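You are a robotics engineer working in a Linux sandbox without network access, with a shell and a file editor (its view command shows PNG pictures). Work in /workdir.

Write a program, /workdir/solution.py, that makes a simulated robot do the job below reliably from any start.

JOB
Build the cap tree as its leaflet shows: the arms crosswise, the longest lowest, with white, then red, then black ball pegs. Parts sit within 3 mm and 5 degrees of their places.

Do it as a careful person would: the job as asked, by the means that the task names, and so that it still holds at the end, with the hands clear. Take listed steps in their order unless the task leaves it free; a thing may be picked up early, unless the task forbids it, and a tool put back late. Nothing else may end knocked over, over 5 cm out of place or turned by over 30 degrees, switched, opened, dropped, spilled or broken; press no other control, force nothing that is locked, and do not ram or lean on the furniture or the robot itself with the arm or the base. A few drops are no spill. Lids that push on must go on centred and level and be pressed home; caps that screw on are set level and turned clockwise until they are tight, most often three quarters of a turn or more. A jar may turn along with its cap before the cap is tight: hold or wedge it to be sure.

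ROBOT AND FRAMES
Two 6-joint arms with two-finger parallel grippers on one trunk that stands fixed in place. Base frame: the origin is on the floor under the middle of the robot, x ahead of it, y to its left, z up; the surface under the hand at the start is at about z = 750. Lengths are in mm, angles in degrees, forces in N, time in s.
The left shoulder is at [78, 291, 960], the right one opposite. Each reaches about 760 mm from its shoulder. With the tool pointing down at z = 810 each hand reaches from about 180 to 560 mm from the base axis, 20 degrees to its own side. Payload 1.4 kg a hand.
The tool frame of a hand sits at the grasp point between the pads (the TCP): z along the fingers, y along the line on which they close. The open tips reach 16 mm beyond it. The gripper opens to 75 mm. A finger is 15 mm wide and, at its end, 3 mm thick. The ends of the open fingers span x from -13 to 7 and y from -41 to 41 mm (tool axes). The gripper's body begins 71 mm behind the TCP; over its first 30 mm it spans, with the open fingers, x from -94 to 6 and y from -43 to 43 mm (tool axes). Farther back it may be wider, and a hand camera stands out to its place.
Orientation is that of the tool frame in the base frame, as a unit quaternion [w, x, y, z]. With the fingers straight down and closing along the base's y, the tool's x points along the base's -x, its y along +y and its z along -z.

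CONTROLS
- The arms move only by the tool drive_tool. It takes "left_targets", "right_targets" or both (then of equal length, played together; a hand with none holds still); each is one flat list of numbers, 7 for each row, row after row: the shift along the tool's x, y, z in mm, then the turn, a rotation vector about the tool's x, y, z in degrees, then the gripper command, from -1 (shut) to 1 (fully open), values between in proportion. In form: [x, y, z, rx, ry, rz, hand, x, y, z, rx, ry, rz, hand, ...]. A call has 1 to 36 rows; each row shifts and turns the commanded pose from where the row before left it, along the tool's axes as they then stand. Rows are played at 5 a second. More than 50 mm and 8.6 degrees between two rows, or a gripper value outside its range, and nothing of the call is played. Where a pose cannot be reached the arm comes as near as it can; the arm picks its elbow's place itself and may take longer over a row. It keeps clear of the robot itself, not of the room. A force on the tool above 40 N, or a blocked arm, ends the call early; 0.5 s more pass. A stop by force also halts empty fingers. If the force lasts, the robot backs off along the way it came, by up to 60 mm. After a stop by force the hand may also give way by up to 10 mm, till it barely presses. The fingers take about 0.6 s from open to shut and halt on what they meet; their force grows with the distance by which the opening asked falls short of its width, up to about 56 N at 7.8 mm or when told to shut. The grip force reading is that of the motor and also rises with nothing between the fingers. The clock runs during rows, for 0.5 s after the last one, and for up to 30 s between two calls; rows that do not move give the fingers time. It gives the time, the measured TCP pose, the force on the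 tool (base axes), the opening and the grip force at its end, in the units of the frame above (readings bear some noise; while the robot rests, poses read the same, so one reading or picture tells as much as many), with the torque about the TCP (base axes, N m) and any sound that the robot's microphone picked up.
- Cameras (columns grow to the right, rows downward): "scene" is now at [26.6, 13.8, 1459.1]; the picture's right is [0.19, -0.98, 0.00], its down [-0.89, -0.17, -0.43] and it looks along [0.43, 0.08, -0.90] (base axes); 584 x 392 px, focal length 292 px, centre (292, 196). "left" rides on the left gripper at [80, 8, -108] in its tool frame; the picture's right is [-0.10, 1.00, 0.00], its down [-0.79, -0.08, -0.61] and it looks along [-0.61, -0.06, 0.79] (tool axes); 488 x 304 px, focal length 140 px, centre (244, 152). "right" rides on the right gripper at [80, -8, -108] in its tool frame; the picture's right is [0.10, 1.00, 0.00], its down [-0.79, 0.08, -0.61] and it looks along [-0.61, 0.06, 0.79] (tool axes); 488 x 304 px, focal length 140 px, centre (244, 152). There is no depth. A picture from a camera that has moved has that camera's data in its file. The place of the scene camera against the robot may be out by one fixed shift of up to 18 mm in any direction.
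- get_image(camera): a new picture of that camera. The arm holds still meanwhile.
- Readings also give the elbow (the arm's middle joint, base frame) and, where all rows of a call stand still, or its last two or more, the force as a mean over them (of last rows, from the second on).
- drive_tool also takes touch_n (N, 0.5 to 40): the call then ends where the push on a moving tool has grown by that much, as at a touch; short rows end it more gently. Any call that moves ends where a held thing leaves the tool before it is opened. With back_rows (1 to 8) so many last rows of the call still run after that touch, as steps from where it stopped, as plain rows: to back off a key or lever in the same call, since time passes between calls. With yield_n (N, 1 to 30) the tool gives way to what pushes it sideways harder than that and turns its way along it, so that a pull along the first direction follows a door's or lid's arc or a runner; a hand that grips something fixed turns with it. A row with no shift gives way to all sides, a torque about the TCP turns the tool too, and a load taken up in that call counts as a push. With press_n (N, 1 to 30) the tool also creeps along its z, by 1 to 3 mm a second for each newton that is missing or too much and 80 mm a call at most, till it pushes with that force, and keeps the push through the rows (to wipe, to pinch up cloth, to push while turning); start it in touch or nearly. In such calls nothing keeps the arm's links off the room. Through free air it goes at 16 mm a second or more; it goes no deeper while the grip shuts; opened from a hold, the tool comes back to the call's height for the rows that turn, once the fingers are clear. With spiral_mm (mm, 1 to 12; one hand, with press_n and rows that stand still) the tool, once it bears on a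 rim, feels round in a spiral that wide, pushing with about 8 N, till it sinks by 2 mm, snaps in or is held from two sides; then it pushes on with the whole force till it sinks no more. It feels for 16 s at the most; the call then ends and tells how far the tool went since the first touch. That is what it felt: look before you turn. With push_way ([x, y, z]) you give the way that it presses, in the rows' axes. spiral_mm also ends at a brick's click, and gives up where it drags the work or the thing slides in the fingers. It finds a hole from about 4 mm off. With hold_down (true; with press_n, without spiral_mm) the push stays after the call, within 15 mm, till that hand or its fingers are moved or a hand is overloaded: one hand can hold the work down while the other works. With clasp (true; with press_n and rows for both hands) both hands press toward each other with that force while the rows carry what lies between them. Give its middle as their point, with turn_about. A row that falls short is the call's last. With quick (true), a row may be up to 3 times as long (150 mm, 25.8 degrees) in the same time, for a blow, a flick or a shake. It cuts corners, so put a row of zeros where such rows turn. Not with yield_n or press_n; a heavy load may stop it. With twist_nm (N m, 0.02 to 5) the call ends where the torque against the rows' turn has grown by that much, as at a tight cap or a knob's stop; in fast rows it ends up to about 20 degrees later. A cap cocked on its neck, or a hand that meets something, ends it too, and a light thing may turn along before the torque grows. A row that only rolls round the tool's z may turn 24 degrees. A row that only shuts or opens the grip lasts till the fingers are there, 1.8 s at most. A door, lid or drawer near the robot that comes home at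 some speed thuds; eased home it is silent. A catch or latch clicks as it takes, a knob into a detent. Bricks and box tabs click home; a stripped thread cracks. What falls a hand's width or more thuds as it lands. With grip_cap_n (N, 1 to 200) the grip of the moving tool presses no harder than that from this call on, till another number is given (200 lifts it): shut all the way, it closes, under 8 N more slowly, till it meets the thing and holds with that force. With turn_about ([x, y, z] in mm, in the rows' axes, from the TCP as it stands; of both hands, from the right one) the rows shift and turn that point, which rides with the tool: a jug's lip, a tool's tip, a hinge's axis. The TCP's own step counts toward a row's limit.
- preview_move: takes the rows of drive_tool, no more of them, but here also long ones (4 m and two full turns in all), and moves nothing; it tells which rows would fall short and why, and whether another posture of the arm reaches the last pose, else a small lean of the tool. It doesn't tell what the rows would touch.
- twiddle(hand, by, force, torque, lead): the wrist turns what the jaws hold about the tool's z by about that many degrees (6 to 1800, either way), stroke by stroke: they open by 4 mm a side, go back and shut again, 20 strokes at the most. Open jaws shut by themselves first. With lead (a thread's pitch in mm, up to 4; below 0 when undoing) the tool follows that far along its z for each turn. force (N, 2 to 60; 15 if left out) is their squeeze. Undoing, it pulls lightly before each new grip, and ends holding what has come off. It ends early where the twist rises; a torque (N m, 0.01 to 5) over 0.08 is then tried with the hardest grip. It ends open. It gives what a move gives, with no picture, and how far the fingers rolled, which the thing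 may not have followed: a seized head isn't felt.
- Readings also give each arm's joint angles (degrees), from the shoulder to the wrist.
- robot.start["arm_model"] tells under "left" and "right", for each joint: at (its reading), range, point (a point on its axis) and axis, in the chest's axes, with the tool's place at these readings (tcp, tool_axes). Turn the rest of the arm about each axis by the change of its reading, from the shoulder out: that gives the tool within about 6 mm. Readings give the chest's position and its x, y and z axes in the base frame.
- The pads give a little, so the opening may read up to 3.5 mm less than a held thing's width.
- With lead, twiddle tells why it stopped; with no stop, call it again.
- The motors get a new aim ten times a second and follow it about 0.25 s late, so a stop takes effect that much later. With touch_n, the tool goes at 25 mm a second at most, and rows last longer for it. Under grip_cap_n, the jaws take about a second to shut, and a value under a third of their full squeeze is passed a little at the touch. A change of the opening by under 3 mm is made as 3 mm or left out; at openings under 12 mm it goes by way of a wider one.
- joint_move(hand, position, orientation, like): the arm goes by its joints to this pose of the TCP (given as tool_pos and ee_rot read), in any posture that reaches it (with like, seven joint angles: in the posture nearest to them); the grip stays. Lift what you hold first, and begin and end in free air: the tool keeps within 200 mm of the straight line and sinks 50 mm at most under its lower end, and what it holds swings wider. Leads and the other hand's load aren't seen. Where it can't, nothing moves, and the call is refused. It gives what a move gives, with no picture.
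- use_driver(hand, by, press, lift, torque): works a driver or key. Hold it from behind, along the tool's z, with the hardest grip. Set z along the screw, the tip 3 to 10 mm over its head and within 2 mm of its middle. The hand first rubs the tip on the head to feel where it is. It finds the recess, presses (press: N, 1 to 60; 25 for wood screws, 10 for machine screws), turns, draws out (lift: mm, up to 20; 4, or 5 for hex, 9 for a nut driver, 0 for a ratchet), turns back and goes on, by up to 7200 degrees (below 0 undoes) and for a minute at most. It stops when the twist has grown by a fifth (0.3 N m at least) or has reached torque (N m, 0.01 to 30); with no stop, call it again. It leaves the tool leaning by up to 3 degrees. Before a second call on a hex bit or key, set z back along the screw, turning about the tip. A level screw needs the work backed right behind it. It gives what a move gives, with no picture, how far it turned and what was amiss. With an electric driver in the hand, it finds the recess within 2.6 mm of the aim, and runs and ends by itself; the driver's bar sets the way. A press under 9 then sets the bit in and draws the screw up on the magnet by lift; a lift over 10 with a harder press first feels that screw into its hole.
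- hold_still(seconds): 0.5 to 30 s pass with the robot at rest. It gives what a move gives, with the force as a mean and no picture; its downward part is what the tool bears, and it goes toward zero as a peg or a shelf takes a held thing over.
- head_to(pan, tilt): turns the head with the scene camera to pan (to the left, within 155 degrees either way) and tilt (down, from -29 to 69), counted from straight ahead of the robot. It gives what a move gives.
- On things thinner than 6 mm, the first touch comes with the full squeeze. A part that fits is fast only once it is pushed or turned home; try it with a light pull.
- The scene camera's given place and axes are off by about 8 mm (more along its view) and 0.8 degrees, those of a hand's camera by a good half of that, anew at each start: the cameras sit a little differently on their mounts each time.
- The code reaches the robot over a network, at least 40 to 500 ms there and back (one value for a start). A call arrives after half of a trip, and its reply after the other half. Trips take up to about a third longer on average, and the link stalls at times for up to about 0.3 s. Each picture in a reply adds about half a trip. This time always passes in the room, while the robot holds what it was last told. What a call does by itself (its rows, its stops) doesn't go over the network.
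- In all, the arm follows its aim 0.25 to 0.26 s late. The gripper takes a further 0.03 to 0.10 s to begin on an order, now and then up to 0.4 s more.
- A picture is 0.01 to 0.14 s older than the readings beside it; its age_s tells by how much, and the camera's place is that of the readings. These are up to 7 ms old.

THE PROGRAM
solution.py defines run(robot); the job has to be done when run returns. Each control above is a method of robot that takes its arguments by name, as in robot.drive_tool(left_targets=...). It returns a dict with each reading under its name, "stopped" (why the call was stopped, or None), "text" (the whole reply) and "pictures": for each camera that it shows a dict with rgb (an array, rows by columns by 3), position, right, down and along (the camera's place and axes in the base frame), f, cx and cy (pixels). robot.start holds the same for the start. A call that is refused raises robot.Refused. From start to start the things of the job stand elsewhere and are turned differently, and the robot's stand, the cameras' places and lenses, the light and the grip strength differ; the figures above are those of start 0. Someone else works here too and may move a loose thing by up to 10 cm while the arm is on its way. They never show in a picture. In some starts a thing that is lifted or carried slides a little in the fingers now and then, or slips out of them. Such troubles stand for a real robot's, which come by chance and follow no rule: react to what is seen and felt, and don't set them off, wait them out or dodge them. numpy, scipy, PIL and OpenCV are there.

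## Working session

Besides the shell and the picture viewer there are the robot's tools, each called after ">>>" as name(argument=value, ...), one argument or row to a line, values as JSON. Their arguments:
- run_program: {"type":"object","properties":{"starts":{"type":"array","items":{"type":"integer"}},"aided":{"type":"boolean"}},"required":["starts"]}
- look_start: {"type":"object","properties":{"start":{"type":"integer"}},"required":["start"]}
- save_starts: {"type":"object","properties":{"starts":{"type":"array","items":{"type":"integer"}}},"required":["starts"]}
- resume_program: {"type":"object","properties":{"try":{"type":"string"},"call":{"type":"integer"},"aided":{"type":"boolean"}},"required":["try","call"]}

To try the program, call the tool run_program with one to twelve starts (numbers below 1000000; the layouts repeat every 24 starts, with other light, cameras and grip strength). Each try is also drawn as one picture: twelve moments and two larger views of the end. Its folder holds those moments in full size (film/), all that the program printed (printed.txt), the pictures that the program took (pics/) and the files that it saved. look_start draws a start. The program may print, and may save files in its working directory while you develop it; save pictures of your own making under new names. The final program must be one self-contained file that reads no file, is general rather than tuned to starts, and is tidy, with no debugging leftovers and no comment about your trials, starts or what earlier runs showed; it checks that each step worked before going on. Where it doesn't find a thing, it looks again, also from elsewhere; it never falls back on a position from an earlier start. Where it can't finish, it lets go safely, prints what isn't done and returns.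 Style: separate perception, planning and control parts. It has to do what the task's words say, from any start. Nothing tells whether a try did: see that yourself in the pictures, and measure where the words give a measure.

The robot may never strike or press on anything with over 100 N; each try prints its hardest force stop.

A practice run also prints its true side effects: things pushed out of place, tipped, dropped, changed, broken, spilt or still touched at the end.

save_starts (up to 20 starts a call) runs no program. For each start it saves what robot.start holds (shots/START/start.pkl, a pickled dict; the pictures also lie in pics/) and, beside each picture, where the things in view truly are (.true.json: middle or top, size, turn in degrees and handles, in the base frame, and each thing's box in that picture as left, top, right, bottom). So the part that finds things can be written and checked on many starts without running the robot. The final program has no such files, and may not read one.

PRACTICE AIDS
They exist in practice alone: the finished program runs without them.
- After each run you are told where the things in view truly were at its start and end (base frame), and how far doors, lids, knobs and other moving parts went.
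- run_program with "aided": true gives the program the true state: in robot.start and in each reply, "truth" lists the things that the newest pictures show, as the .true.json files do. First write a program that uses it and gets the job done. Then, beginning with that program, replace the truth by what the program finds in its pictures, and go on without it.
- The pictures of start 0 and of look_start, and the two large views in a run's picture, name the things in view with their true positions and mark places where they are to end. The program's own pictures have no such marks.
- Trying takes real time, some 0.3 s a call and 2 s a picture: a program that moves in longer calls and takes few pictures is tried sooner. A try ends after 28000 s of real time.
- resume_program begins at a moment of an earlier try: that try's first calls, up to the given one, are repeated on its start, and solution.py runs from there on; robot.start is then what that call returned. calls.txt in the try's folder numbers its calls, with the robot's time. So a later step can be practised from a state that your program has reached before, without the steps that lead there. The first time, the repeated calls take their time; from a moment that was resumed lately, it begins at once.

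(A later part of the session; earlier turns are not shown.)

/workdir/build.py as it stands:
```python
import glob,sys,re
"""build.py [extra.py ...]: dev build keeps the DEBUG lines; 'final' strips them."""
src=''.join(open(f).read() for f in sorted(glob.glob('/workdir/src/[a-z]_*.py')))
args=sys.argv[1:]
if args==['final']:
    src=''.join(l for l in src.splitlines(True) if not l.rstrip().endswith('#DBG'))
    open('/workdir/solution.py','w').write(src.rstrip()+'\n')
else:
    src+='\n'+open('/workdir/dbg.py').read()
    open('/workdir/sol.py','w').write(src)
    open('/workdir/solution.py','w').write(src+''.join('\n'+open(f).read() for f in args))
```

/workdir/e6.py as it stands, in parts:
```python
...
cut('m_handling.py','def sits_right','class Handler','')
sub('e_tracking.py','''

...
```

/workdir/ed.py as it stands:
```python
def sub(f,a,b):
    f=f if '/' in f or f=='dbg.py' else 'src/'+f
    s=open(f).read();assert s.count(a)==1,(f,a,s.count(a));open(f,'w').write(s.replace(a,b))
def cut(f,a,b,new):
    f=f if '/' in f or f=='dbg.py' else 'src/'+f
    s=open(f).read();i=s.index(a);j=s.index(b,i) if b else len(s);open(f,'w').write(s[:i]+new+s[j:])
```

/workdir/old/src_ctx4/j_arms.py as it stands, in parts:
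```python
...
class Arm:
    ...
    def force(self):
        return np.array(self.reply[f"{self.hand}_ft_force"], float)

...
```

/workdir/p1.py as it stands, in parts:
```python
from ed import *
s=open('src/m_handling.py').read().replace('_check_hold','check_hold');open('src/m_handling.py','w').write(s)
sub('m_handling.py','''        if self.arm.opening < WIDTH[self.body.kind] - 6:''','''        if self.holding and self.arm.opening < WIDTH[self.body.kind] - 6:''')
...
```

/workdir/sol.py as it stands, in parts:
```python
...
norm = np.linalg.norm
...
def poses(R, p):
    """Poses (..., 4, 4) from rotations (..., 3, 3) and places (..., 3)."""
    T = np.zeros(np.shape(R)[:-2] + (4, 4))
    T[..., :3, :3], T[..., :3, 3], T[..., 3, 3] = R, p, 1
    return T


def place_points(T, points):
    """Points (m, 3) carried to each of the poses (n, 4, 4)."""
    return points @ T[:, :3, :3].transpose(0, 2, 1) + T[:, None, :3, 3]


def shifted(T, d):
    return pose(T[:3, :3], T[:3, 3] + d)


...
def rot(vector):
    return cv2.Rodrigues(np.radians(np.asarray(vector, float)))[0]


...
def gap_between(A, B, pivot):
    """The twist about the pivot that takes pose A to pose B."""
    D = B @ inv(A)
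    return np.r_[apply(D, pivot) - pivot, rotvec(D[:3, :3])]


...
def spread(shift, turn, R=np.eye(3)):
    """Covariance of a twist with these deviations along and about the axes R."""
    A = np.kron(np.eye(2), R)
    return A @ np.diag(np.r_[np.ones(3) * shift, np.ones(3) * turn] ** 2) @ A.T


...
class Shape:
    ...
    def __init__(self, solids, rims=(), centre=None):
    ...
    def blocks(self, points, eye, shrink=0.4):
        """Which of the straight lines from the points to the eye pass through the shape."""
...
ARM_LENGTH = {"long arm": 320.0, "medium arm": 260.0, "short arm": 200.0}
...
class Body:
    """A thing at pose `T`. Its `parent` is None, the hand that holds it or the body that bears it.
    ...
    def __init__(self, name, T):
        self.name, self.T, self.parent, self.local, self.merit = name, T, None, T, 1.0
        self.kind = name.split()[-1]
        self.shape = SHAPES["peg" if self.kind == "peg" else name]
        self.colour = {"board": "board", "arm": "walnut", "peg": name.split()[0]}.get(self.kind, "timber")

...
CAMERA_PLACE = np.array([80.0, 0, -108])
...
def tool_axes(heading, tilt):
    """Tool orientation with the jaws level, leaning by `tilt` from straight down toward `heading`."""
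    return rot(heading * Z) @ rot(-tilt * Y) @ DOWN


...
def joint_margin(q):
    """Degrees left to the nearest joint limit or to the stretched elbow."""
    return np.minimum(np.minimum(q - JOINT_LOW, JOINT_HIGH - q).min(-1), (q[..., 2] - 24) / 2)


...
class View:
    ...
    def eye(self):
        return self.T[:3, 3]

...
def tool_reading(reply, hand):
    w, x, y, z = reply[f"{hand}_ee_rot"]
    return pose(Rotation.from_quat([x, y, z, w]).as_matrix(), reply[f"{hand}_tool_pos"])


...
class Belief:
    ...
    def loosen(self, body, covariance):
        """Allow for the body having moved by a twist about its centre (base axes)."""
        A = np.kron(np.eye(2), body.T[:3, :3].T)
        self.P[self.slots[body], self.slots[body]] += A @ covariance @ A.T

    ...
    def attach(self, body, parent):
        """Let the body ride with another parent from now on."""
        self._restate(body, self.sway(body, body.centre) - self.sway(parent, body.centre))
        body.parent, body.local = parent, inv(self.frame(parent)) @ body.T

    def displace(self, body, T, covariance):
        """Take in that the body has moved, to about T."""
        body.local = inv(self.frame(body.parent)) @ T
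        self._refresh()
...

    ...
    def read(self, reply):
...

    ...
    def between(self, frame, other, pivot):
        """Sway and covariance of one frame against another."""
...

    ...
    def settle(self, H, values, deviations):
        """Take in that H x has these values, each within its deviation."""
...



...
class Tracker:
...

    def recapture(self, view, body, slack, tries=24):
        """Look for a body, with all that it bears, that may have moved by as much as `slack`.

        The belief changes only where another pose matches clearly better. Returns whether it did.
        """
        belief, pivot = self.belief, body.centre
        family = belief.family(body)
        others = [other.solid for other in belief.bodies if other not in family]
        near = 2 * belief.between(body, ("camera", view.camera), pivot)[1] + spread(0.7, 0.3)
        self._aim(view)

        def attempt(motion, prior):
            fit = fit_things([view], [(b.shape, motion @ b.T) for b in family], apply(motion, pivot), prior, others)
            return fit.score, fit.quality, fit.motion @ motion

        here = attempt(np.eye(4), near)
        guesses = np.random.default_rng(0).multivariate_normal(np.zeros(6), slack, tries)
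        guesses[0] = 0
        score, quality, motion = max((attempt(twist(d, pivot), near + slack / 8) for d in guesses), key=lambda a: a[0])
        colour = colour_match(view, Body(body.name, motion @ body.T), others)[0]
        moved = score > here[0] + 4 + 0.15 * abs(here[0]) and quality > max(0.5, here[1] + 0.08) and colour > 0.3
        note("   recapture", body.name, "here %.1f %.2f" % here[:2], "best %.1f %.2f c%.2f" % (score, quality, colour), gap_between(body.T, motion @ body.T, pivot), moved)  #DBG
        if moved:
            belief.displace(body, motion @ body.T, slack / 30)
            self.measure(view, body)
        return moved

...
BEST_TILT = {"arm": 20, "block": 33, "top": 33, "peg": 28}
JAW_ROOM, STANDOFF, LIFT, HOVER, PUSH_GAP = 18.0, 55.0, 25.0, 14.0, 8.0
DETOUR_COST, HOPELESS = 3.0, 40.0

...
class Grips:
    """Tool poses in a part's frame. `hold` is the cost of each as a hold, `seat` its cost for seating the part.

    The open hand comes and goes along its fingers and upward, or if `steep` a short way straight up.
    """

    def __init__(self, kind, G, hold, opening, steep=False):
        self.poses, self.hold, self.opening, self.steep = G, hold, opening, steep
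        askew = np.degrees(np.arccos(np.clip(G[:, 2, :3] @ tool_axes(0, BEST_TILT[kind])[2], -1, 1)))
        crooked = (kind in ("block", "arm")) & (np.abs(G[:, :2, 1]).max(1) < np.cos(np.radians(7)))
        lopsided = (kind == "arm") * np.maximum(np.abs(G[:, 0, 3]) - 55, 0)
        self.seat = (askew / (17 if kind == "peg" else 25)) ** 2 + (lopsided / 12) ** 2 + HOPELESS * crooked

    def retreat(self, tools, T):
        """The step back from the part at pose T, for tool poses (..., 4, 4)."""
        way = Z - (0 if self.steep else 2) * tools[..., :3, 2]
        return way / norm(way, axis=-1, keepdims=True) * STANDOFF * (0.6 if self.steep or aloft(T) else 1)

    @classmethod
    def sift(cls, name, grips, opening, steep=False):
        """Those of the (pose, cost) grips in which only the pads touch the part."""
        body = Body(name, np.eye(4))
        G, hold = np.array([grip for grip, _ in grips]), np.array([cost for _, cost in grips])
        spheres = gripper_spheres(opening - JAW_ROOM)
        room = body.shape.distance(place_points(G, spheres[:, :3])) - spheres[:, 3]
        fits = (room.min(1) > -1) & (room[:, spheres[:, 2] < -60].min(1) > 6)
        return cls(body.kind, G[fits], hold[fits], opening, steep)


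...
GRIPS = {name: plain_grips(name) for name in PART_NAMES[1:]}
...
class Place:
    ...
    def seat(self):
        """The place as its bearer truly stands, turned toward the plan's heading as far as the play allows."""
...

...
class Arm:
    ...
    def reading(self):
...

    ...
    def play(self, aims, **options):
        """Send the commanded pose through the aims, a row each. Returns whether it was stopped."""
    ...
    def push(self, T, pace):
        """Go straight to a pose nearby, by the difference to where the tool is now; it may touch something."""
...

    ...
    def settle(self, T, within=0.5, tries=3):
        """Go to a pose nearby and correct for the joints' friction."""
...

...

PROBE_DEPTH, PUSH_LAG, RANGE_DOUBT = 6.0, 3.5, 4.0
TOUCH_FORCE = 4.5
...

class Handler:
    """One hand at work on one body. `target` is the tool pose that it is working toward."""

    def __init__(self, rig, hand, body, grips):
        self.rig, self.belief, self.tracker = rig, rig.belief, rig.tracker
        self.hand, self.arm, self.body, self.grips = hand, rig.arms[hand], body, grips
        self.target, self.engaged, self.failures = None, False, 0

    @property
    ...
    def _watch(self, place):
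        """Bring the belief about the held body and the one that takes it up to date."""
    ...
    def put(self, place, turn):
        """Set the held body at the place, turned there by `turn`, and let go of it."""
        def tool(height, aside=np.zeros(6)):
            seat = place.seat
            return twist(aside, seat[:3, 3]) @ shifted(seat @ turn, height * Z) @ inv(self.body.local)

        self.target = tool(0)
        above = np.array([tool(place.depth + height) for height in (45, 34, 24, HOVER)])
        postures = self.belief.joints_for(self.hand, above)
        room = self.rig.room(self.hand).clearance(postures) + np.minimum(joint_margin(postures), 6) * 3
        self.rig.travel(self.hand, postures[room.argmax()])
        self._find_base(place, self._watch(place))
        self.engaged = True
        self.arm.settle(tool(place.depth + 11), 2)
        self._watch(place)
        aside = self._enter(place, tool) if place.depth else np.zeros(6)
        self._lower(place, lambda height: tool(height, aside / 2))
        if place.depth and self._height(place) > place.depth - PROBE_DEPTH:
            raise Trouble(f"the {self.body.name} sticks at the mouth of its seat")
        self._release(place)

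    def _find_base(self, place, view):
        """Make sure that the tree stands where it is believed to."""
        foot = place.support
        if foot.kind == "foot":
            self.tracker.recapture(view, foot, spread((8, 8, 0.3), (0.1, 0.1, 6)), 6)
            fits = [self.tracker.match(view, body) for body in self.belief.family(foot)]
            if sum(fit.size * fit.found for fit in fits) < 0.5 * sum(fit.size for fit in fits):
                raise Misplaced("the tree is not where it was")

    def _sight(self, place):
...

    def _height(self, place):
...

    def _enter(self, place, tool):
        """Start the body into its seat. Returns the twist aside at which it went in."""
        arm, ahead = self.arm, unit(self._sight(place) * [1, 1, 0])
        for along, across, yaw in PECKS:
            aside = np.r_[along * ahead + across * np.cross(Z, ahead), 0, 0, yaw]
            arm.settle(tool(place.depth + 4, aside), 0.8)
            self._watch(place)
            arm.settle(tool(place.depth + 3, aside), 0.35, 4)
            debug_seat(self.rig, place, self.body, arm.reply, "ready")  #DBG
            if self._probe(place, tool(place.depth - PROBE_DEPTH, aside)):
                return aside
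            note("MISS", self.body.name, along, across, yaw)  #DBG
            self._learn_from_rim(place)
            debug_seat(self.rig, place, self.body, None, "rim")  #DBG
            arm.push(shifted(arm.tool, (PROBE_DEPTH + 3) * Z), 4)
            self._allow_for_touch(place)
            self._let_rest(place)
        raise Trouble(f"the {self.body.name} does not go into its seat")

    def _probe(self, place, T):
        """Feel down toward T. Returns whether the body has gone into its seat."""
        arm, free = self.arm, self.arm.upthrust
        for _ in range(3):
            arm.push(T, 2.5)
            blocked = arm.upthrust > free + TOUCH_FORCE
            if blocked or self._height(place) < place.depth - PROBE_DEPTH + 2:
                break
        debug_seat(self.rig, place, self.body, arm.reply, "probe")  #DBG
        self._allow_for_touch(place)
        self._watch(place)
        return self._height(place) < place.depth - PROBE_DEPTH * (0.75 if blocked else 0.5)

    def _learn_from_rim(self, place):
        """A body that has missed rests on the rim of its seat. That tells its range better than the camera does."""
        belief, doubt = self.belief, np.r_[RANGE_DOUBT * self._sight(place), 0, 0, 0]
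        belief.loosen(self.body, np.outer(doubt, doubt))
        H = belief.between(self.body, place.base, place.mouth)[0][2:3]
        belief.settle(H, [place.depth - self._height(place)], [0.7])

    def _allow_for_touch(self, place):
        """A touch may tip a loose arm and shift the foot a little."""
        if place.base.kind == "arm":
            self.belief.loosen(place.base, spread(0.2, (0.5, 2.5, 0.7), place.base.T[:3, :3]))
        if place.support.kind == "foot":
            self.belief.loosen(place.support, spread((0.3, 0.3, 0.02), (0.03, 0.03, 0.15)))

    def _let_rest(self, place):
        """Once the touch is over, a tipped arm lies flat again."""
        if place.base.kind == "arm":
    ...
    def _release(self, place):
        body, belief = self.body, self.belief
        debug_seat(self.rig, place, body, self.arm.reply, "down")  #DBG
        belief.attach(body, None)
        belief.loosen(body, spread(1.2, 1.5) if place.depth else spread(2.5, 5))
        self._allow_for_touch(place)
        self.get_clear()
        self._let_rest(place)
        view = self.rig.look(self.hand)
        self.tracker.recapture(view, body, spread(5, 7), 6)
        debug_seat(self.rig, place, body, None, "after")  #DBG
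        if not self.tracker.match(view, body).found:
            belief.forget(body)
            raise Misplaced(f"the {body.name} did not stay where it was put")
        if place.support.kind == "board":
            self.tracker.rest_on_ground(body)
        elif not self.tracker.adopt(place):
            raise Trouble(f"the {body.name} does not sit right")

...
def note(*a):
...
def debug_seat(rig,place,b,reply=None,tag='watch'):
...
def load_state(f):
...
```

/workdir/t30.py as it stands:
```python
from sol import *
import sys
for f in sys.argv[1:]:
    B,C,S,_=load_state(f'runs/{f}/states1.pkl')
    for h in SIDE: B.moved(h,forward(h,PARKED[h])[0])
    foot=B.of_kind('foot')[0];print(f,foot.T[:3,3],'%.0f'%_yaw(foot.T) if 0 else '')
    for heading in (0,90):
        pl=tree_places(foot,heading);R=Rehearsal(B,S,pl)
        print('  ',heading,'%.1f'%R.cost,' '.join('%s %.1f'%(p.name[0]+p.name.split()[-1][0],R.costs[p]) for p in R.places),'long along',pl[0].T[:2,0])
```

```bash
cd /workdir && cat src/j_arms.py; grep -n -B8 -A3 "TROUBLE the left arm met" runs/021_start17/log.txt | cut -c1-190 | head -30; grep -n -B7 -A1 "TROUBLE the left hand met" runs/021_start14/log.txt | cut -c1-190
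```

```text
# =============================================================================
# Control: the arms
# =============================================================================

# The soft joints trail their command by more than this (mm, degrees) only where the arm has met something.
BUMP_LAG = np.array([9.0, 3.0])


class Trouble(Exception):
    """A step did not go as planned."""


class Misplaced(Trouble):
    """A thing is not where it was believed to be."""


class Shifted(Trouble):
    """A thing has been found a little way from where the plan had it."""


class Arm:
    """Moves one hand. Poses given to it are where the tool is truly to be."""

    def __init__(self, robot, belief, hand):
        self.robot, self.belief, self.hand = robot, belief, hand
        self.aim, self.grip, self.upthrust = tool_reading(robot.start, hand), 1.0, 0.0

    @property
    def tool(self):
        return self.belief.frame(self.hand)

    @property
    def reading(self):
        return forward(self.hand, self.belief.joints[self.hand])[0]

    @property
    def opening(self):
        return self.belief.opening[self.hand]

    @property
    def strain(self):
        """How far the tool trails its command; above 1 it has met something."""
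        lag = gap_between(self.reading, self.aim, self.reading[:3, 3])
        return (norm(lag.reshape(2, 3), axis=1) / BUMP_LAG).max()

    def play(self, aims, **options):
        """Send the commanded pose through the aims, a row each. Returns whether it was stopped."""
        for first in range(0, len(aims), 36):
            rows = []
            for aim in aims[first:first + 36]:
                step, self.aim = inv(self.aim) @ aim, aim
                rows += [*step[:3, 3], *rotvec(step[:3, :3]), self.grip]
            reply = self.robot.drive_tool(**{f"{self.hand}_targets": [float(x) for x in rows]}, **options)
            self.belief.read(reply)
            self.upthrust = reply[f"{self.hand}_ft_force"][2]
            stopped = reply["stopped"] or any("out of reach" in key for key in reply)
            self.reply = reply  #DBG
            note("play", self.hand, len(rows) // 7, options, "lag", gap_between(self.reading, self.aim, self.reading[:3, 3]), "F", np.array(reply[self.hand + "_ft_force"]), "gap", self.opening, stopped)  #DBG
            self.aim = self.reading if stopped else self.aim
            self._check_hold()
            if stopped:
                return True
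        return False

    def _check_hold(self):
        for body in self.belief.riders(self.hand):
            if self.opening < WIDTH[body.kind] - 6:
                self.belief.forget(body)
                raise Misplaced(f"the {body.name} slipped out of the fingers")

    def follow(self, path, pace):
        """Go along a path of joint angles, at most `pace` mm a row. After a bump, go back some way."""
        if self._trace(path, pace) or self.strain > 1:
            reached = norm((path - self.belief.joints[self.hand]) * JOINT_REACH, axis=1).argmin()
            self._trace(np.vstack([inverse(self.hand, self.aim), path[reached::-1][:6]]), 20.0)
            self.aim = self.reading
            raise Trouble(f"the {self.hand} arm met something on its way")

    def _trace(self, path, pace):
        tools = forward(self.hand, path)[0]
        steps = [max(norm(b[:3, 3] - a[:3, 3]) / pace, norm(rotvec(a[:3, :3].T @ b[:3, :3])) / (pace / 5.5))
                 for a, b in zip(tools, tools[1:])]
        along = np.r_[0, np.cumsum(steps)]
        t = np.linspace(0, 1, int(1.25 * along[-1]) + 3)[1:]
        marks = along[-1] * (t - 0.25 * np.sin(2 * np.pi * t) / (2 * np.pi))
        q = np.stack([np.interp(marks, along, path[:, k]) for k in range(6)], -1)
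        return self.play(forward(self.hand, q)[0])

    def _shift_aim(self, step, pace):
        n = int(max(norm(step[:3]) / pace, norm(step[3:]) / (pace / 4))) + 1
        return self.play([twist(step * k / n, self.aim[:3, 3]) @ self.aim for k in range(1, n + 1)])

    def push(self, T, pace):
        """Go straight to a pose nearby, by the difference to where the tool is now; it may touch something."""
        q = self.belief.joints_for(self.hand, T)
        if joint_margin(q) < 0.5:
            raise Trouble(f"the {self.hand} hand does not reach that far")
        return self._shift_aim(gap_between(self.reading, forward(self.hand, q)[0], self.reading[:3, 3]), pace)

    def slide(self, T, pace=10.0):
        """Like `push`, through free room. After a bump, go back."""
        before, strain = self.reading, self.strain
        if self.push(T, pace) or self.strain > max(1, strain):
            self._shift_aim(gap_between(self.aim, before, self.aim[:3, 3]), pace)
            self.aim = self.reading
            raise Trouble(f"the {self.hand} hand met something")

    def settle(self, T, within=0.5, tries=3):
        """Go to a pose nearby and correct for the joints' friction."""
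        for _ in range(tries):
            self.slide(T)
            off = gap_between(self.tool, T, T[:3, 3])
            if max(norm(off[:3]), norm(off[3:])) < within or self.strain > 0.7:
                break

    def ease_off(self):
        """Take back the command that presses the tool down."""
        self._shift_aim(np.r_[0, 0, max(self.reading[2, 3] - self.aim[2, 3] - 1, 0), 0, 0, 0], 10.0)

    def set_opening(self, opening):
        self.grip = float(np.clip(2 * opening / FULL_OPENING - 1, -1, 1))
        self.play([self.aim] * 3)


483-play left 1 {} lag [ 0.6  0.3  0.5  0.3 -0.2 -0.4] F [ 0.4  0.  -0.8] gap 51.30 False
484-play left 3 {} lag [-0.6 -0.4  0.3  0.  -0.   0. ] F [-0.3 -0.3 -0.3] gap 33.70 False
485-play left 3 {} lag [ 0.5 -0.8  0.6  0.1 -0.2 -0.2] F [-0.7 -0.5 -1.1] gap 33.70 False
486-look 72 left t708 reg 0.73 bb:77/94 la:92/97 ff:64/61 sa:71/93 tt:88/66 wp:83/96 rp:92/61
487-   recapture medium arm here 31.0 0.92 best 36.2 0.89 c0.97 [ 0.4  1.7  0.6  0.4 -4.3  0. ] False
488-   held medium arm [332.5 215.8 789. ] tilt 0 err [ 0.6  2.5 -0.  -0.1  0.2]
489-play left 27 {} lag [-14.2   5.8  -1.2   1.7   2.9  -0.3] F [ 3.4 -1.3  0.1] gap 33.70 False
490-play left 5 {} lag [-7.8  2.9 -0.9  0.8  1.2 -0.3] F [-3.1  1.5 -2.6] gap 33.70 False
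491:TROUBLE the left arm met something on its way
492-MOVE medium arm [ 464.9   25.5 1027.1] left cost 5.3 stop [334.2 215.1 758. ] t0 griptilt 35 op 51 z [ -2. -57. -82.] [ -1. -58. -82.]
493-play left 31 {} lag [12.1 -8.3 -4.6 -1.2 -1.4  0.2] F [ 1.   1.3 -1.2] gap 33.70 False
494-play left 3 {} lag [12.7 -7.  -2.9 -0.5 -1.3  0.2] F [-0.9  1.1 -0.5] gap 33.70 False
495:TROUBLE the left arm met something on its way
496-MOVE medium arm [345.7 219.7 826.1] left cost 0.0 stop [499.6 296.9 758. ] t0 griptilt 35 op 51 z [ -5. -54. -84.] [ 58.  -1. -82.]
497-play left 26 {} lag [ 2.1  1.6  0.1 -0.  -0.4  0.3] F [-1.8 -0.1 -0.6] gap 33.30 False
498-look 73 left t751 reg 0.81 bb:90/69 la:97/94 ff:53/66 sa:81/85 wp:82/84
426-play left 1 {} lag [ 5.7  0.9  5.7 -0.3 -1.7  0.3] F [ 0.9 -0.8  0.5] gap 36.30 False
427-look 60 left t598 reg 0.76 bb:80/31 la:88/98 tt:68/56
428-   recapture white peg here 9.7 0.71 best 10.3 0.73 c0.45 [ 0.6 -0.8 -0.6  2.3 -0.2 -1.9] False
429-   in hand q0.71 c0.46 [ 1.  -0.8 -0.6  1.1 -0.4 -3.5] False
430-   watch white peg off [-3.6  1.7 12.4  0.2  1.7  0. ] bt 0.5 true 0 relerr [-3.9  2.   3.  -0.1 -1.1]
431-play left 1 {} lag [ 8.4  0.7  8.9 -0.3 -2.8  0.4] F [-5.7  1.7 -1.4] gap 36.30 False
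432-play left 2 {} lag [ 0.1  1.   1.3  0.2 -0.1  0.1] F [ 5.8 -2.  -0.3] gap 36.30 False
433:TROUBLE the left hand met something
434-play left 4 {} lag [-0.8  0.6 -1.6 -0.   0.2 -0.2] F [-5.9  1.5 -0.5] gap 36.30 False
```

```bash
cd /workdir && export OMP_NUM_THREADS=1 && cat > t32.py <<'EOF'
from sol import *
B,C,S,places=load_state('runs/021_start17/statet72.pkl')
print(B.joints, joint_margin(B.joints['left']))
EOF
python3 t32.py; grep -n "MOVE medium" runs/021_start17/log.txt | cut -c1-150; head -5 runs/021_start17/calls.txt | cut -c1-200; n=$(ls runs/021_start17/pics/*.png | sed -n '76p'); echo $n; k=$(basename $n | cut -c1-3); grep -A5 "^ *$((10#$k))[ :.]" runs/021_start17/calls.txt | cut -c1-220; grep -n "LIMIT\|RANGE" src/b_robot.py
```

```text
{'left': array([  2.5,  10.8, 127.3,  40. ,  56.8, -86.1]), 'right': array([-39.6, -12.4, 109.8,  72.4,  73.1, -58.1])} 31.87540076724754
430:MOVE medium arm [522.  321.9 763.8] left cost 7.8 stop [334.4 214.9 758. ] t0 griptilt 26 op 51 z [ 44. -11. -89.] [-14.  42. -90.]
470:MOVE medium arm [333.9 214.9 765. ] left cost 1.0 direct griptilt 35 op 51 z [ -0. -57. -82.] [ -8. -57. -82.]
492:MOVE medium arm [ 464.9   25.5 1027.1] left cost 5.3 stop [334.2 215.1 758. ] t0 griptilt 35 op 51 z [ -2. -57. -82.] [ -1. -58. -82.]
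496:MOVE medium arm [345.7 219.7 826.1] left cost 0.0 stop [499.6 296.9 758. ] t0 griptilt 35 op 51 z [ -5. -54. -84.] [ 58.  -1. -82.]
519:MOVE medium arm [499.  296.3 765.2] left cost 3.9 direct griptilt 35 op 51 z [ 57.  -0. -82.] [ -8. -57. -82.]
1 2.0 s drive_tool
2 4.5 s drive_tool
3 5.7 s head_to
4 5.9 s get_image
5 14.5 s drive_tool
runs/021_start17/pics/298_left.png
298 527.0 s get_image
299 528.3 s drive_tool
300 529.2 s drive_tool
301 530.1 s drive_tool
302 531.0 s drive_tool
303 532.4 s drive_tool
```

```bash
cd /workdir && cat > t33.py <<'EOF'
import glob,re,numpy as np
np.set_printoptions(precision=0,suppress=True,linewidth=200)
def nums(s): return np.array([float(x) for x in re.findall(r'-?\d+\.\d*',s)])
Fs=[]
for d in sorted(glob.glob('runs/01[4-7]_*')+glob.glob('runs/02*')):
    try: L=open(d+'/log.txt').read().splitlines()
    except: continue
    k=0
    for i,s in enumerate(L):
        if s.startswith('play'):
            lag=nums(s.split('lag')[1].split(' F ')[0]);F=nums(s.split(' F ')[1].split('gap')[0]);n=int(s.split()[2])
            st=max(np.linalg.norm(lag[:3])/9,np.linalg.norm(lag[3:])/3)
            if n>8 and st<1: Fs.append(np.linalg.norm(F))
            if st>1 and 'lower' not in L[i+1] and k<3: k+=1;print(d[5:].replace('start',''),n,'%.1f'%st,lag[:3],'F%.0f'%np.linalg.norm(F),s.split()[-1][:5],end=' | ')
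print();print(np.percentile(Fs,[50,90,99,100]))
EOF
python3 t33.py | sed 's/\[ */[/g; s/  */ /g'
```

```text
015_41 14 2.2 [-13. 4. -14.] F15 None | 015_41 5 7.3 [-47. -13. -44.] F28 None | 015_41 5 14.9 [-95. -32. -89.] F7 None | 016_0 4 1.5 [-5. 5. -11.] F1 True | 016_0 4 4.0 [-10. 0. -35.] F2 True | 016_1 13 37.5 [-266. 58. 198.] F2 one | 016_4 3 2.2 [-1. 6. -18.] F20 False | 016_7 26 38.9 [-176. 203. 224.] F2 one | 017_13 3 1.9 [-7. 4. -15.] F12 False | 017_15 36 37.2 [51. -249. 218.] F2 one | 017_16 4 1.1 [1. -7. -7.] F15 False | 017_17 16 24.1 [35. -202. 72.] F1 one | 017_29 14 2.6 [0. -24. -1.] F2 True | 017_29 3 2.6 [-3. -23. -1.] F2 True | 017_29 16 2.4 [-1. -22. 0.] F1 True | 017_8 1 1.0 [-0. 7. -3.] F1 False | 020_16 1 1.0 [-6. 7. -1.] F3 False | 020_18 4 1.3 [2. 1. -11.] F23 False | 020_18 4 1.0 [-0. -4. -8.] F18 False | 020_2 27 27.1 [-109. 189. 108.] F1 one | 020_23 3 2.0 [-16. -7. -5.] F28 False | 020_23 6 1.0 [-2. -1. 9.] F3 False | 020_23 11 1.3 [-1. -4. 11.] F1 False | 020_29 3 1.8 [-0. -2. -16.] F1 True | 020_29 2 1.2 [-1. -3. -10.] F1 True | 021_10 1 1.1 [-6. 8. -1.] F3 False | 021_14 1 1.4 [8. 1. 9.] F6 False | 021_14 3 1.4 [-7. 2. -10.] F4 False | 021_15 34 17.3 [20. -138. 70.] F3 one | 021_15 27 31.9 [110. -208. 164.] F3 one | 021_16 30 40.9 [-13. -223. 293.] F2 one | 021_17 27 1.7 [-14. 6. -1.] F4 False | 021_17 31 1.7 [12. -8. -5.] F2 False | 021_17 3 1.6 [13. -7. -3.] F2 False | 021_2 3 1.1 [-3. -1. -9.] F7 False | 021_23 4 1.4 [-6. 5. -10.] F8 False | 021_29 1 1.3 [5. -11. -1.] F11 False | 
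[2. 4. 6. 8.]
```

```bash
cd /workdir && cat > t34.py <<'EOF'
import glob,re,sys,numpy as np,collections
np.set_printoptions(precision=1,suppress=True,linewidth=200)
def nums(s): return np.array([float(x) for x in re.findall(r'-?\d+\.\d*',s)])
R=collections.defaultdict(list)
for d in sorted(sum((glob.glob('runs/%s_*'%r) for r in sys.argv[1:]),[])):
    L=open(d+'/log.txt').read().splitlines();k=1
    for i,l in enumerate(L):
        s=l.strip()
        if s.startswith('MOVE'): k=0;z=nums(s.split(' z ')[1])[3:5];z/=np.linalg.norm(z)+1e-9;direct='direct' in s
        if s.startswith('ready') and not k and direct and 'None' not in s:
            k=1;o=nums(s.split('off')[1].split('bt')[0]);e=nums(s.split('relerr')[1]);nm=s.split(' off')[0][6:]
            nxt=next(x for x in L[i:] if x.startswith('MISS') or 'lower' in x or x.startswith('TROUBLE'))
            p=lambda v:[v[:2]@z,v[1]*z[0]-v[0]*z[1]]
            R[nm].append([*p(o),*p(-e),-e[2],e[4],nxt.startswith('MISS')])
for nm,r in R.items():
    r=np.array(r);print(nm,len(r),'mean',r.mean(0),'sd',r.std(0)[:6],'misses: aim along',(r[:,0]+r[:,2])[r[:,6]>0],'across',(r[:,1]+r[:,3])[r[:,6]>0])
EOF
python3 t34.py 020 021 | sed 's/\[ */[/g; s/  */ /g'
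```

```text
long arm 20 mean [0. -0. -1.1 0.1 0.6 -1.3 0.3] sd [0.4 0.5 1.6 1.1 0.7 0.8] misses: aim along [-2.1 -3. -2.2 -1.1 -2.1 -5.6] across [-0.9 -0.2 -1.4 0.3 -0.8 3.3]
block 40 mean [0.2 0. -0.1 -0.1 -0.5 -0.6 0.2] sd [0.6 0.5 1.2 0.8 0.6 0.6] misses: aim along [0.6 -0.2 -2.2 4.5 2. 0.7 1.8] across [-2.2 -0.8 1.6 -0.3 -1. 1.4 0.7]
white peg 45 mean [0.2 0. 1. -0.1 -0.7 -1.3 0.6] sd [0.7 0.5 1.4 1.4 1. 1.2] misses: aim along [-2.1 4.1 3.2 0.9 3.4 1.5 1.4 1.3 -1.2 -0.8 2.1 1. 1.8 2.8 0.2 0.9 1.1 4. 0.8 1.8 4.5 2.1 2.1 3.8 1.5] across [0.1 -1.7 -0.2 -0.2 0.1 1. -1.5 2.9 1.4 4.1 -2.2 -0.2 -0.4 -0.4 -0.7 4.3 0. 1.3 -0.4 -0.6 1.7 -3.2 1. -0.3 -0.9]
medium arm 20 mean [0. -0.2 0.1 0.3 0.1 -0.9 0.2] sd [0.5 0.4 1.2 1.6 1. 1. ] misses: aim along [-1.1 0.8 -0. -0.1 2. ] across [1.7 -1.1 -3.9 2.9 0.7]
red peg 40 mean [0.1 0. 1. 0.2 -0.4 -1.1 0.5] sd [0.5 0.5 1.6 2.1 1.3 1. ] misses: aim along [2.5 1.4 7.2 -0.3 0.5 -0. 0.8 3.7 2.2 0.8 -0.4 2.2 -1. 2.1 3.5 -0.1 2.3 0.7] across [0.7 -2.3 0.4 -2.2 -0.7 1.1 -1. 1.8 0.3 0.8 -2.6 1. 9.6 -0.8 -0.9 1.3 -0.7 0. ]
short arm 20 mean [0.3 0.1 -0.4 -0.2 0. -1.1 0.1] sd [0.4 0.5 0.9 1.2 0.8 0.9] misses: aim along [-0.1 1. 0.1] across [-0.1 0.9 2.5]
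top 20 mean [0. -0. 0.2 0. -0.7 -1.2 0.1] sd [0.6 0.5 0.9 1.3 0.6 0.9] misses: aim along [-1.6 0.6] across [-0.4 2.4]
black peg 41 mean [0.2 -0.2 0.8 0. -0.2 -1.2 0.4] sd [0.5 0.5 1.3 1.1 0.8 1. ] misses: aim along [2.2 2.2 1.7 2.5 2. 1.8 3.8 -1.7 1.6 -2. -2.2 -0.1 0.8 1. 0.7 4.9] across [-0.8 0.7 -0.2 -2.1 -2. 0.3 0.6 2.3 1.5 -0.2 1.7 -1.5 -1.7 -2.1 -0.4 1. ]
```

```bash
cd /workdir && export OMP_NUM_THREADS=1 && grep -n "Grips(\|cls(\|Grips.sift" src/*.py && grep -n "def blocks" -A14 src/a_geometry.py && sed -n '/^def plain_grips/,/^class Place/p' src/h_plans.py | tail -42
```

```text
src/h_plans.py:57:        return cls(body.kind, G[fits], hold[fits], opening, steep)
src/h_plans.py:62:    return Grips(body.kind, inv(body.local)[None], np.zeros(1), grips.opening, grips.steep)
src/h_plans.py:86:    return Grips.sift(name, grips, WIDTH[kind] + JAW_ROOM)
src/h_plans.py:97:    return Grips.sift("block", grips, TIMBER + JAW_ROOM + 12)
src/h_plans.py:105:    return Grips.sift(name, grips, TIMBER + JAW_ROOM, steep=True)
src/h_plans.py:118:    return Grips("arm", np.array(grips), np.array(hold), 0.0)
168:    def blocks(self, points, eye, shrink=0.4):
169-        """Which of the straight lines from the points to the eye pass through the shape."""
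170-        hit = np.zeros(len(points), bool)
171-        d = eye - points
172-        d = np.where(np.abs(d) < 1e-9, 1e-9, d)
173-        for kind, c, h in self.solids:
174-            o, h = points - c, h - shrink
175-            first, last = np.zeros(len(points)), np.ones(len(points))
176-            n = {"box": 0, "cylinder": 2, "ball": 3}[kind]
177-            if n < 3:
178-                a, b = (-h[n:] - o[:, n:]) / d[:, n:], (h[n:] - o[:, n:]) / d[:, n:]
179-                first = np.maximum(first, np.minimum(a, b).max(1))
180-                last = np.minimum(last, np.maximum(a, b).min(1))
181-            if n:
182-                dd, od = (d[:, :n] ** 2).sum(1), (d[:, :n] * o[:, :n]).sum(1)
            R = tool_axes(heading, tilt) @ rot(lean * X)
            grips.append((pose(R, z * Z + R @ [1.5, 0, -back]), back / 10 + (heights[0] - z) / 40 + (lean / 40) ** 2))
    return Grips.sift(name, grips, WIDTH[kind] + JAW_ROOM)


def rough_block_grips():
    """Grips a little askew, for fetching a block that no plain grip reaches."""
    grips = []
    for roll, lean, tilt, z, back in product((0, -10, 10, -20, 20), (0, -12, 12, -24, 24), range(-130, 131, 10),
                                             (26, 40, 56), (2, 8)):
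        if abs(roll) + abs(lean) < 35 and abs(tilt) >= 50:
            R = rot(roll * Z) @ rot(lean * X) @ tool_axes(0, tilt)
            grips.append((pose(R, z * Z + R @ [1.5, 0, -back]), (roll / 16) ** 2 + (lean / 18) ** 2 + back / 16))
    return Grips.sift("block", grips, TIMBER + JAW_ROOM + 12)


def rough_arm_grips(name):
    """Grips far from the middle or leaning sideways, for fetching an arm that no plain grip reaches."""
    offsets = [end * x for end in (1, -1) for x in np.arange(ARM_LENGTH[name] / 2 - 12, 5, -9)]
    grips = [(arm_grip(tilt, x, 2.5 - abs(lean) / 10, lean), (x / 80) ** 2 + (lean / 8) ** 2)
             for tilt, x, lean in product(range(-30, 51, 5), offsets, (0, 9, -9))]
    return Grips.sift(name, grips, TIMBER + JAW_ROOM, steep=True)


def pushing_grips(name):
    """Poses of the shut fingers, flat side on, just behind an arm's end."""
    tips = np.array([[FINGER_BACK, 0, FINGER[0, 0]], [FINGER[0, 2], 0, FINGER[0, 0]]])
    grips, hold = [], []
    for heading, tilt, lean in product((90, -90), range(-30, 46, 5), (0, 10, 20)):
        R = rot(lean * Y) @ tool_axes(heading, tilt)
        ends = tips @ R.T
        tip = np.array([-ARM_LENGTH[name] / 2 - PUSH_GAP - 5 - lean / 5, 0, 3.5 + np.ptp(ends[:, 2]) / 2])
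        grips.append(pose(R, tip - ends.mean(0)))
        hold.append(lean / 20)
    return Grips("arm", np.array(grips), np.array(hold), 0.0)


GRIPS = {name: plain_grips(name) for name in PART_NAMES[1:]}
ROUGH_GRIPS = {"block": rough_block_grips(), **{name: rough_arm_grips(name) for name in ARM_LENGTH}}


class Place:
```

```bash
cd /workdir && export OMP_NUM_THREADS=1 && python3 - <<'EOF'
from ed import *
# blind grips
cut('h_plans.py','    def __init__(self, kind, G, hold, opening, steep=False):','    def retreat(self','''    def __init__(self, body, G, hold, opening, steep=False):
        self.poses, self.hold, self.opening, self.steep = G, hold, opening, steep
        askew = np.degrees(np.arccos(np.clip(G[:, 2, :3] @ tool_axes(0, BEST_TILT[body.kind])[2], -1, 1)))
        self.seat = (askew / (17 if body.kind == "peg" else 25)) ** 2
        if body.kind in ("block", "arm"):
            self.seat += HOPELESS * (np.abs(G[:, :2, 1]).max(1) < np.cos(np.radians(7)))
        if body.kind == "arm":
            eyes = place_points(G, CAMERA_PLACE[None])[:, 0]
            hidden = [body.shape.blocks(eyes, np.array([0, y, -110.0])) for y in (-130, -95, 95, 130)]
            self.seat += (np.maximum(np.abs(G[:, 0, 3]) - 55, 0) / 12) ** 2 + BLIND_COST * np.mean(hidden, 0) ** 2

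''')
sub('h_plans.py','return cls(body.kind, G[fits]','return cls(body, G[fits]')
sub('h_plans.py','return Grips(body.kind, inv','return Grips(body, inv')
sub('h_plans.py','return Grips("arm", np.array(grips)','return Grips(Body(name, np.eye(4)), np.array(grips)')
sub('h_plans.py','DETOUR_COST, HOPELESS = 3.0, 40.0','DETOUR_COST, BLIND_COST, HOPELESS = 3.0, 4.0, 40.0')
sub('h_plans.py','''    The open hand comes and goes along''','''    Seating wants the jaws square to a part's faces, and a camera that sees past the part to the tree below.
    The open hand comes and goes along''')
# tree check
sub('m_handling.py','''            if sum(fit.size * fit.found for fit in fits) < 0.5 * sum(fit.size for fit in fits):
''','''            if sum(fit.size * (-1 if fit.found or fit.quality > 0.6 else 1) for fit in fits) > 8:
''')
# probing
cut('m_handling.py','    def _probe(self, place, T):','    def _allow_for_touch','''    def _probe(self, place, T):
        """Feel down toward T, and work in a body that has begun to enter. Returns whether it has gone into its seat."""
        resistance = self.arm.upthrust + TOUCH_FORCE
        if self._feel_down(place, T, resistance):
            return True
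        if self._sunk(place) < CHAMFER:
            return False
        self.arm.wiggle(2.5)
        note("   wiggle")  #DBG
        return self._feel_down(place, T, resistance)

    def _feel_down(self, place, T, resistance):
        arm = self.arm
        for _ in range(3):
            if arm.upthrust < resistance and self._sunk(place) < PROBE_DEPTH - 2:
                arm.push(T, 2.5)
        debug_seat(self.rig, place, self.body, arm.reply, "probe")  #DBG
        self._allow_for_touch(place)
        self._watch(place)
        return self._sunk(place) > PROBE_DEPTH * (0.5 if arm.upthrust < resistance else 0.75)

    def _learn_from_rim(self, place):
        """A body that has missed is down on the rim of its seat. If it looks higher, its range has been misjudged."""
        if self._sunk(place) < 0:
            belief, doubt = self.belief, np.r_[RANGE_DOUBT * self._sight(place), 0, 0, 0]
            belief.loosen(self.body, np.outer(doubt, doubt))
            belief.settle(belief.between(self.body, place.base, place.mouth)[0][2:3], [self._sunk(place)], [1.0])

''')
sub('m_handling.py','''    def _enter(self, place, tool):''','''    def _sunk(self, place):
        return place.depth - self._height(place)

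    def _enter(self, place, tool):''')
sub('m_handling.py','if place.depth and self._height(place) > place.depth - PROBE_DEPTH:','if place.depth and self._sunk(place) < PROBE_DEPTH:')
sub('m_handling.py','''        for along, across, yaw in PECKS:
            aside = np.r_[along * ahead''','''        bias = BALL_BIAS * (self.body.kind == "peg")
        for along, across, yaw in PECKS:
            aside = np.r_[(along - bias) * ahead''')
cut('m_handling.py','PROBE_DEPTH, PUSH_LAG','class Handler','''PROBE_DEPTH, CHAMFER, PUSH_LAG, TOUCH_FORCE = 6.0, 1.4, 3.5, 4.5
# How far the camera may misjudge a held part's range, and how much nearer than it is a ball looks.
RANGE_DOUBT, BALL_BIAS = 4.0, 0.9
# Where a part is tried when it does not go in: along the camera's sight, across it, and turned.
PECKS = [(0, 0, 0), (0, 0, 0), (-1.8, 0, 0), (1.8, 0, 0), (0, 1.8, 2), (0, -1.8, -2), (0, 0, 0), (-3.4, 0, 0),
         (3.4, 0, 0), (-1.9, -2, 2), (1.9, 2, -2), (-1.9, 2, 0), (1.9, -2, 0), (0, 3.5, 0), (0, -3.5, 0)]


''')
# release
sub('m_handling.py','''        belief.attach(body, None)
        belief.loosen(body, spread(1.2, 1.5) if place.depth else spread(2.5, 5))
''','''        belief.attach(body, None)
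        fall = self._height(place) * Z * (place.depth > 0)
        belief.displace(body, shifted(body.T, -fall), spread(1.2, 1.5) if place.depth else spread(2.5, 5))
''')
sub('m_handling.py','self.tracker.recapture(view, body, spread(5, 7), 6)','self.tracker.recapture(view, body, spread(5, 7), 6, fall)')
sub('e_tracking.py','''    def recapture(self, view, body, slack, tries=24):
        """Look for a body, with all that it bears, that may have moved by as much as `slack`.
''','''    def recapture(self, view, body, slack, tries=24, shift=(0, 0, 0)):
        """Look for a body, with all that it bears, that may have moved by as much as `slack`, or just by `shift`.
''')
sub('e_tracking.py','guesses[0] = 0','guesses[0] = *shift, 0, 0, 0')
# arms
sub('j_arms.py','''        self.aim, self.grip, self.upthrust = tool_reading(robot.start, hand), 1.0, 0.0
''','''        self.aim, self.grip, self.force = tool_reading(robot.start, hand), 1.0, np.zeros(3)
''')
sub('j_arms.py','''    @property
    def strain(self):
        """How far the tool trails its command; above 1 it has met something."""
        lag = gap_between(self.reading, self.aim, self.reading[:3, 3])
        return (norm(lag.reshape(2, 3), axis=1) / BUMP_LAG).max()
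''','''    @property
    def upthrust(self):
        return self.force[2]

    @property
    def strain(self):
        """How far the tool trails its command, which counts less where no force shows. Above 1 it has met something."""
        lag = gap_between(self.reading, self.aim, self.reading[:3, 3])
        return (norm(lag.reshape(2, 3), axis=1) / BUMP_LAG).max() * (1 if norm(self.force) > BUMP_FORCE else 0.55)
''')
sub('j_arms.py','self.upthrust = reply[f"{self.hand}_ft_force"][2]','self.force = np.array(reply[f"{self.hand}_ft_force"])')
sub('j_arms.py','''# The soft joints trail their command by more than this (mm, degrees) only where the arm has met something.
BUMP_LAG = np.array([9.0, 3.0])''','''# Only where the arm has met something do its soft joints trail by more than this (mm, degrees) with this force (N).
BUMP_LAG, BUMP_FORCE = np.array([9.0, 3.0]), 7.0''')
sub('j_arms.py','''    def ease_off(self):''','''    def wiggle(self, radius):
        """Send the command once round a small level circle, and back to its middle."""
        self.play([shifted(self.aim, rot(turn * Z) @ X * radius) for turn in range(0, 361, 45)] + [self.aim])

    def ease_off(self):''')
EOF
python3 build.py && python3 lint.py solution.py && grep -n "def displace" -A8 src/d_belief.py && grep -n "def loosen" -A10 src/d_belief.py && python3 -c "
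from sol import *
for n in ARM_LENGTH:
    g=GRIPS[n];m=(abs(g.poses[:,0,3])<1)&(g.hold<0.1);print(n,g.seat[m])
    m=(abs(g.poses[:,0,3]+25)<1)&(g.hold<0.8);print(n,g.seat[m])
" && python3 t30.py 021_start14 021_start2 021_start22
```

```text
attr? room.min 1595
attr? room.argmax 2427
attr? (share * place).sum 667
73:    def displace(self, body, T, covariance):
74-        """Take in that the body has moved, to about T."""
75-        body.local = inv(self.frame(body.parent)) @ T
76-        self._refresh()
77-        self.loosen(body, covariance)
78-
79-    def family(self, body):
80-        """The body and all that it bears."""
81-        return [body] + [member for rider in self.riders(body) for member in self.family(rider)]
58:    def loosen(self, body, covariance):
59-        """Allow for the body having moved by a twist about its centre (base axes)."""
60-        A = np.kron(np.eye(2), body.T[:3, :3].T)
61-        self.P[self.slots[body], self.slots[body]] += A @ covariance @ A.T
62-
63-    def _restate(self, body, sway):
64-        F = np.eye(len(self.P))
65-        F[self.slots[body]] = np.kron(np.eye(2), body.T[:3, :3].T) @ sway
66-        self.P = F @ self.P @ F.T
67-
68-    def attach(self, body, parent):
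long arm [2.6 2.  1.4 1.  0.6 0.4 0.2 0.  0.  0.  0.2 0.4 0.6 2. ]
long arm [2.6 2.  1.4 1.  0.6 0.4 0.2 0.  0.  0.  0.2 0.4 0.6 2. ]
medium arm [2.6 2.  1.4 1.  0.6 0.4 0.2 0.  0.  0.  0.2 0.4 0.6 2. ]
medium arm [2.6 2.  1.4 1.  0.6 0.4 0.2 0.  0.  0.  0.2 0.4 0.6 1.  1.4]
short arm [2.6 2.  1.4 1.  0.6 0.4 0.2 0.  0.  0.  0.2 0.4 0.6 1.  1.4]
short arm [2.6 2.  1.4 1.  0.6 0.4 0.2 0.  0.  0.  0.2 0.4 0.6 1.  1.4]
021_start14 [521.1  86.3 758.5] 
   0 70.3 la 1.1 bb 5.1 wp 0.0 wp 0.0 ma 1.3 bb 12.3 rp 0.4 rp 3.5 sa 40.0 tt 3.8 bp 2.0 bp 0.7 long along [-0.  1.]
   90 42.2 la 0.4 bb 4.1 wp 0.0 wp 2.3 ma 3.0 bb 12.3 rp 0.5 rp 0.4 sa 1.8 tt 3.8 bp 13.0 bp 0.5 long along [-1. -0.]
021_start2 [487.3  95.9 758. ] 
   0 33.1 la 5.0 bb 1.7 wp 0.0 wp 1.6 ma 7.6 bb 5.1 rp 1.0 rp 0.0 sa 1.7 tt 1.6 bp 6.1 bp 1.7 long along [-1. -0.]
   90 68.1 la 5.0 bb 1.7 wp 0.0 wp 0.5 ma 6.6 bb 5.1 rp 2.2 rp 2.4 sa 40.0 tt 1.6 bp 1.3 bp 1.7 long along [ 0. -1.]
021_start22 [444.7  53.5 758.5] 
   0 32.2 la 0.2 bb 0.1 wp 1.1 wp 0.0 ma 4.9 bb 8.3 rp 6.4 rp 0.0 sa 2.2 tt 2.9 bp 1.9 bp 4.1 long along [ 0.9 -0.3]
   90 30.1 la 0.8 bb 0.1 wp 0.0 wp 0.0 ma 0.3 bb 7.4 rp 6.4 rp 1.7 sa 7.0 tt 2.9 bp 1.8 bp 1.8 long along [0.3 0.9]
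```

```bash
cd /workdir && export OMP_NUM_THREADS=1 && python3 - <<'EOF'
from ed import *
sub('h_plans.py','np.array([0, y, -110.0])) for y','np.array([0, y, -110.0]), -3) for y')
EOF
python3 build.py && python3 -c "
from sol import *
for n in ARM_LENGTH:
    g=GRIPS[n]
    for x in (-50,-25,0,25):
        m=(abs(g.poses[:,0,3]-x)<1)&(g.hold<(x/30)**2+0.1);print(n,x,g.seat[m][8:])
"; python3 build.py final && python3 lint.py solution.py x; grep -n "DBG\|debug\|note(" solution.py | head; head -40 solution.py
```

```text
long arm -50 [0.  0.  0.2 0.4 1.6 5.  5.4]
long arm -25 [0.  0.  0.2 0.4 1.6 5. ]
long arm 0 [0.  0.  0.2 0.4 1.6 5. ]
long arm 25 [0.  0.  0.2 0.4 1.6 5. ]
medium arm -50 [0.  0.  0.2 0.4 0.6 1.  1.4]
medium arm -25 [0.  0.  0.2 0.4 1.6 2.  2.4]
medium arm 0 [0.  0.  0.2 0.4 1.6 5. ]
medium arm 25 [0.  0.  0.2 0.4 1.6 5. ]
short arm -50 [0.  0.  0.2 0.4 0.6 1.  1.4]
short arm -25 [0.  0.  0.2 0.4 0.6 1.  1.4]
short arm 0 [0.  0.  0.2 0.4 0.6 1.  1.4]
short arm 25 [0.  0.  0.2 0.4 1.6 5.  5.4]
attr? room.min 1592
attr? room.argmax 2412
attr? (share * place).sum 667
unused ['__init__', 'at_height', 'registration', 'run', 'surprise']
long [1205, 1215, 1333, 1383, 1403, 1450, 1502, 1604, 1753, 1795, 1894, 1915, 1940, 2091, 2105, 2178, 2218]
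"""Build the cap tree with two arms.

Parts of the program: geometry and robot model, perception, planning, control, the job.
Lengths are in mm, angles in degrees; a pose is a 4 x 4 matrix in the base frame.
"""
from collections import Counter
from itertools import islice, permutations, product

import cv2
import numpy as np
from scipy.ndimage import distance_transform_edt, map_coordinates
from scipy.sparse.csgraph import dijkstra
from scipy.spatial.transform import Rotation

# =============================================================================
# Geometry
# =============================================================================

X, Y, Z = np.eye(3)
norm = np.linalg.norm


def unit(v):
    return v / max(norm(v), 1e-9)


def pose(R=np.eye(3), p=(0, 0, 0)):
    T = np.eye(4)
    T[:3, :3], T[:3, 3] = R, p
    return T


def inv(T):
    return pose(T[:3, :3].T, -T[:3, :3].T @ T[:3, 3])


def apply(T, points):
    return np.asarray(points, float) @ T[:3, :3].T + T[:3, 3]
```

```bash
cd /workdir && awk 'length>120 && !/#DBG/ {print FILENAME":"FNR": "$0}' src/*.py | sed 's/src\///'; grep -n "at_height\|registration\|surprise" src/*.py dbg.py | cut -c1-170; grep -n ')\* (' src/*.py
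```

```text
f_search.py:139:         centres = seed + (R @ (rng.uniform(-1, 1, (n, 3)) * core)[..., None])[..., 0] + rng.normal(size=(n, 3)) * 3 * rise
f_search.py:149:             turn = rng.normal(size=(len(k), 3)) * scale * 700 / model.shape.radius * np.c_[tilted, tilted, 1 + 0 * k] / 1.5
f_search.py:269:         return map_coordinates(self.field, np.moveaxis(inside, -1, 0), order=1) + self.CELL * norm(index - inside, axis=-1)
g_room.py:49:                 region = tuple(slice(max(int(a) - 12, 0), max(int(b) + 14, 0)) for a, b in zip(corners.min(0), corners.max(0)))
g_room.py:69:         self.neighbour, self.bulk = self._bulk(*belief.arm(other(hand), PARKED[other(hand)] if beside is None else beside))
g_room.py:116:         """How badly the point is hidden from each of the eyes: 1 by things, which may leave some of it, 3 by the chest."""
g_room.py:168:             steps = (rng.normal(size=(500, 6)) * [45, 45, 30, 4, 4, 4] + [0, 0, 25, 0, 0, 0]) * rng.uniform(0.4, 2, (500, 1))
h_plans.py:73:     tips = np.array(list(product((FINGER_BACK, FINGER[0, 2]), (1, -1), FINGER[:1, 0]))) * [1, (TIMBER + JAW_ROOM) / 2, 1]
h_plans.py:222:         some = np.where(margin > (1.2 if self.body.parent in SIDE else 3), (np.maximum(22 - margin, 0) / 12) ** 2, np.inf)
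h_plans.py:264:         return cheapest(self._join(hand, take, self.put(hand, place, take.min(1) < HOPELESS), place) for hand, take in takes.items())
h_plans.py:363:     return min([move for move in moves if move.body and move.cost < HOPELESS], key=lambda move: move.cost, default=Move(HOPELESS))
h_plans.py:384:         bodies = [b for b in self.belief.bodies if b not in gone and (b.parent or b.name in later or b.kind in ("board", "foot"))]
h_plans.py:409:         pairs = min((list(zip(order, places)) for order in permutations(parts)), key=lambda pairs: sum(rated[p][0] for p in pairs))
k_rig.py:18:             self.misses[body] = 0 if fit.found else self.misses[body] + (fit.pixels > 120 and fit.colour < 0.15 and fit.quality < 0.5)
k_rig.py:33:         return Room(belief, self.space, [body for body in belief.bodies if body is not load], hand, belief.opening[hand],
l_scout.py:43:             if place.name in self.missing() and place.part not in self.belief.bodies and place.base in self.belief.bodies:
l_scout.py:84:             fits = [view.fits[member] for view in self.views for member in self.belief.family(body) if member in view.fits]
src/c_vision.py:87:    def at_height(self, uv, z):
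src/c_vision.py:208:        self.quality = self.size = self.score = self.surprise = 0.0
src/c_vision.py:221:        self.size, self.surprise = weight.sum(), norm(z)
src/e_tracking.py:147:        fit = view.registration = fit_things([view], resting, view.eye, 1.5 * S + spread(1, 0.2), carried)
dbg.py:61:    note('look',_N[0],view.camera,'t%d'%(_time.time()-_T0),'reg %.2f'%view.registration.quality,' '.join('%s:%d/%d%s'%(_ab(b),100*f.quality,100*f.colour,'!'*int
src/f_search.py:138:             @ spin(2, rng.choice([0, 0, 30, 60], n)* (lying > 0)))
```

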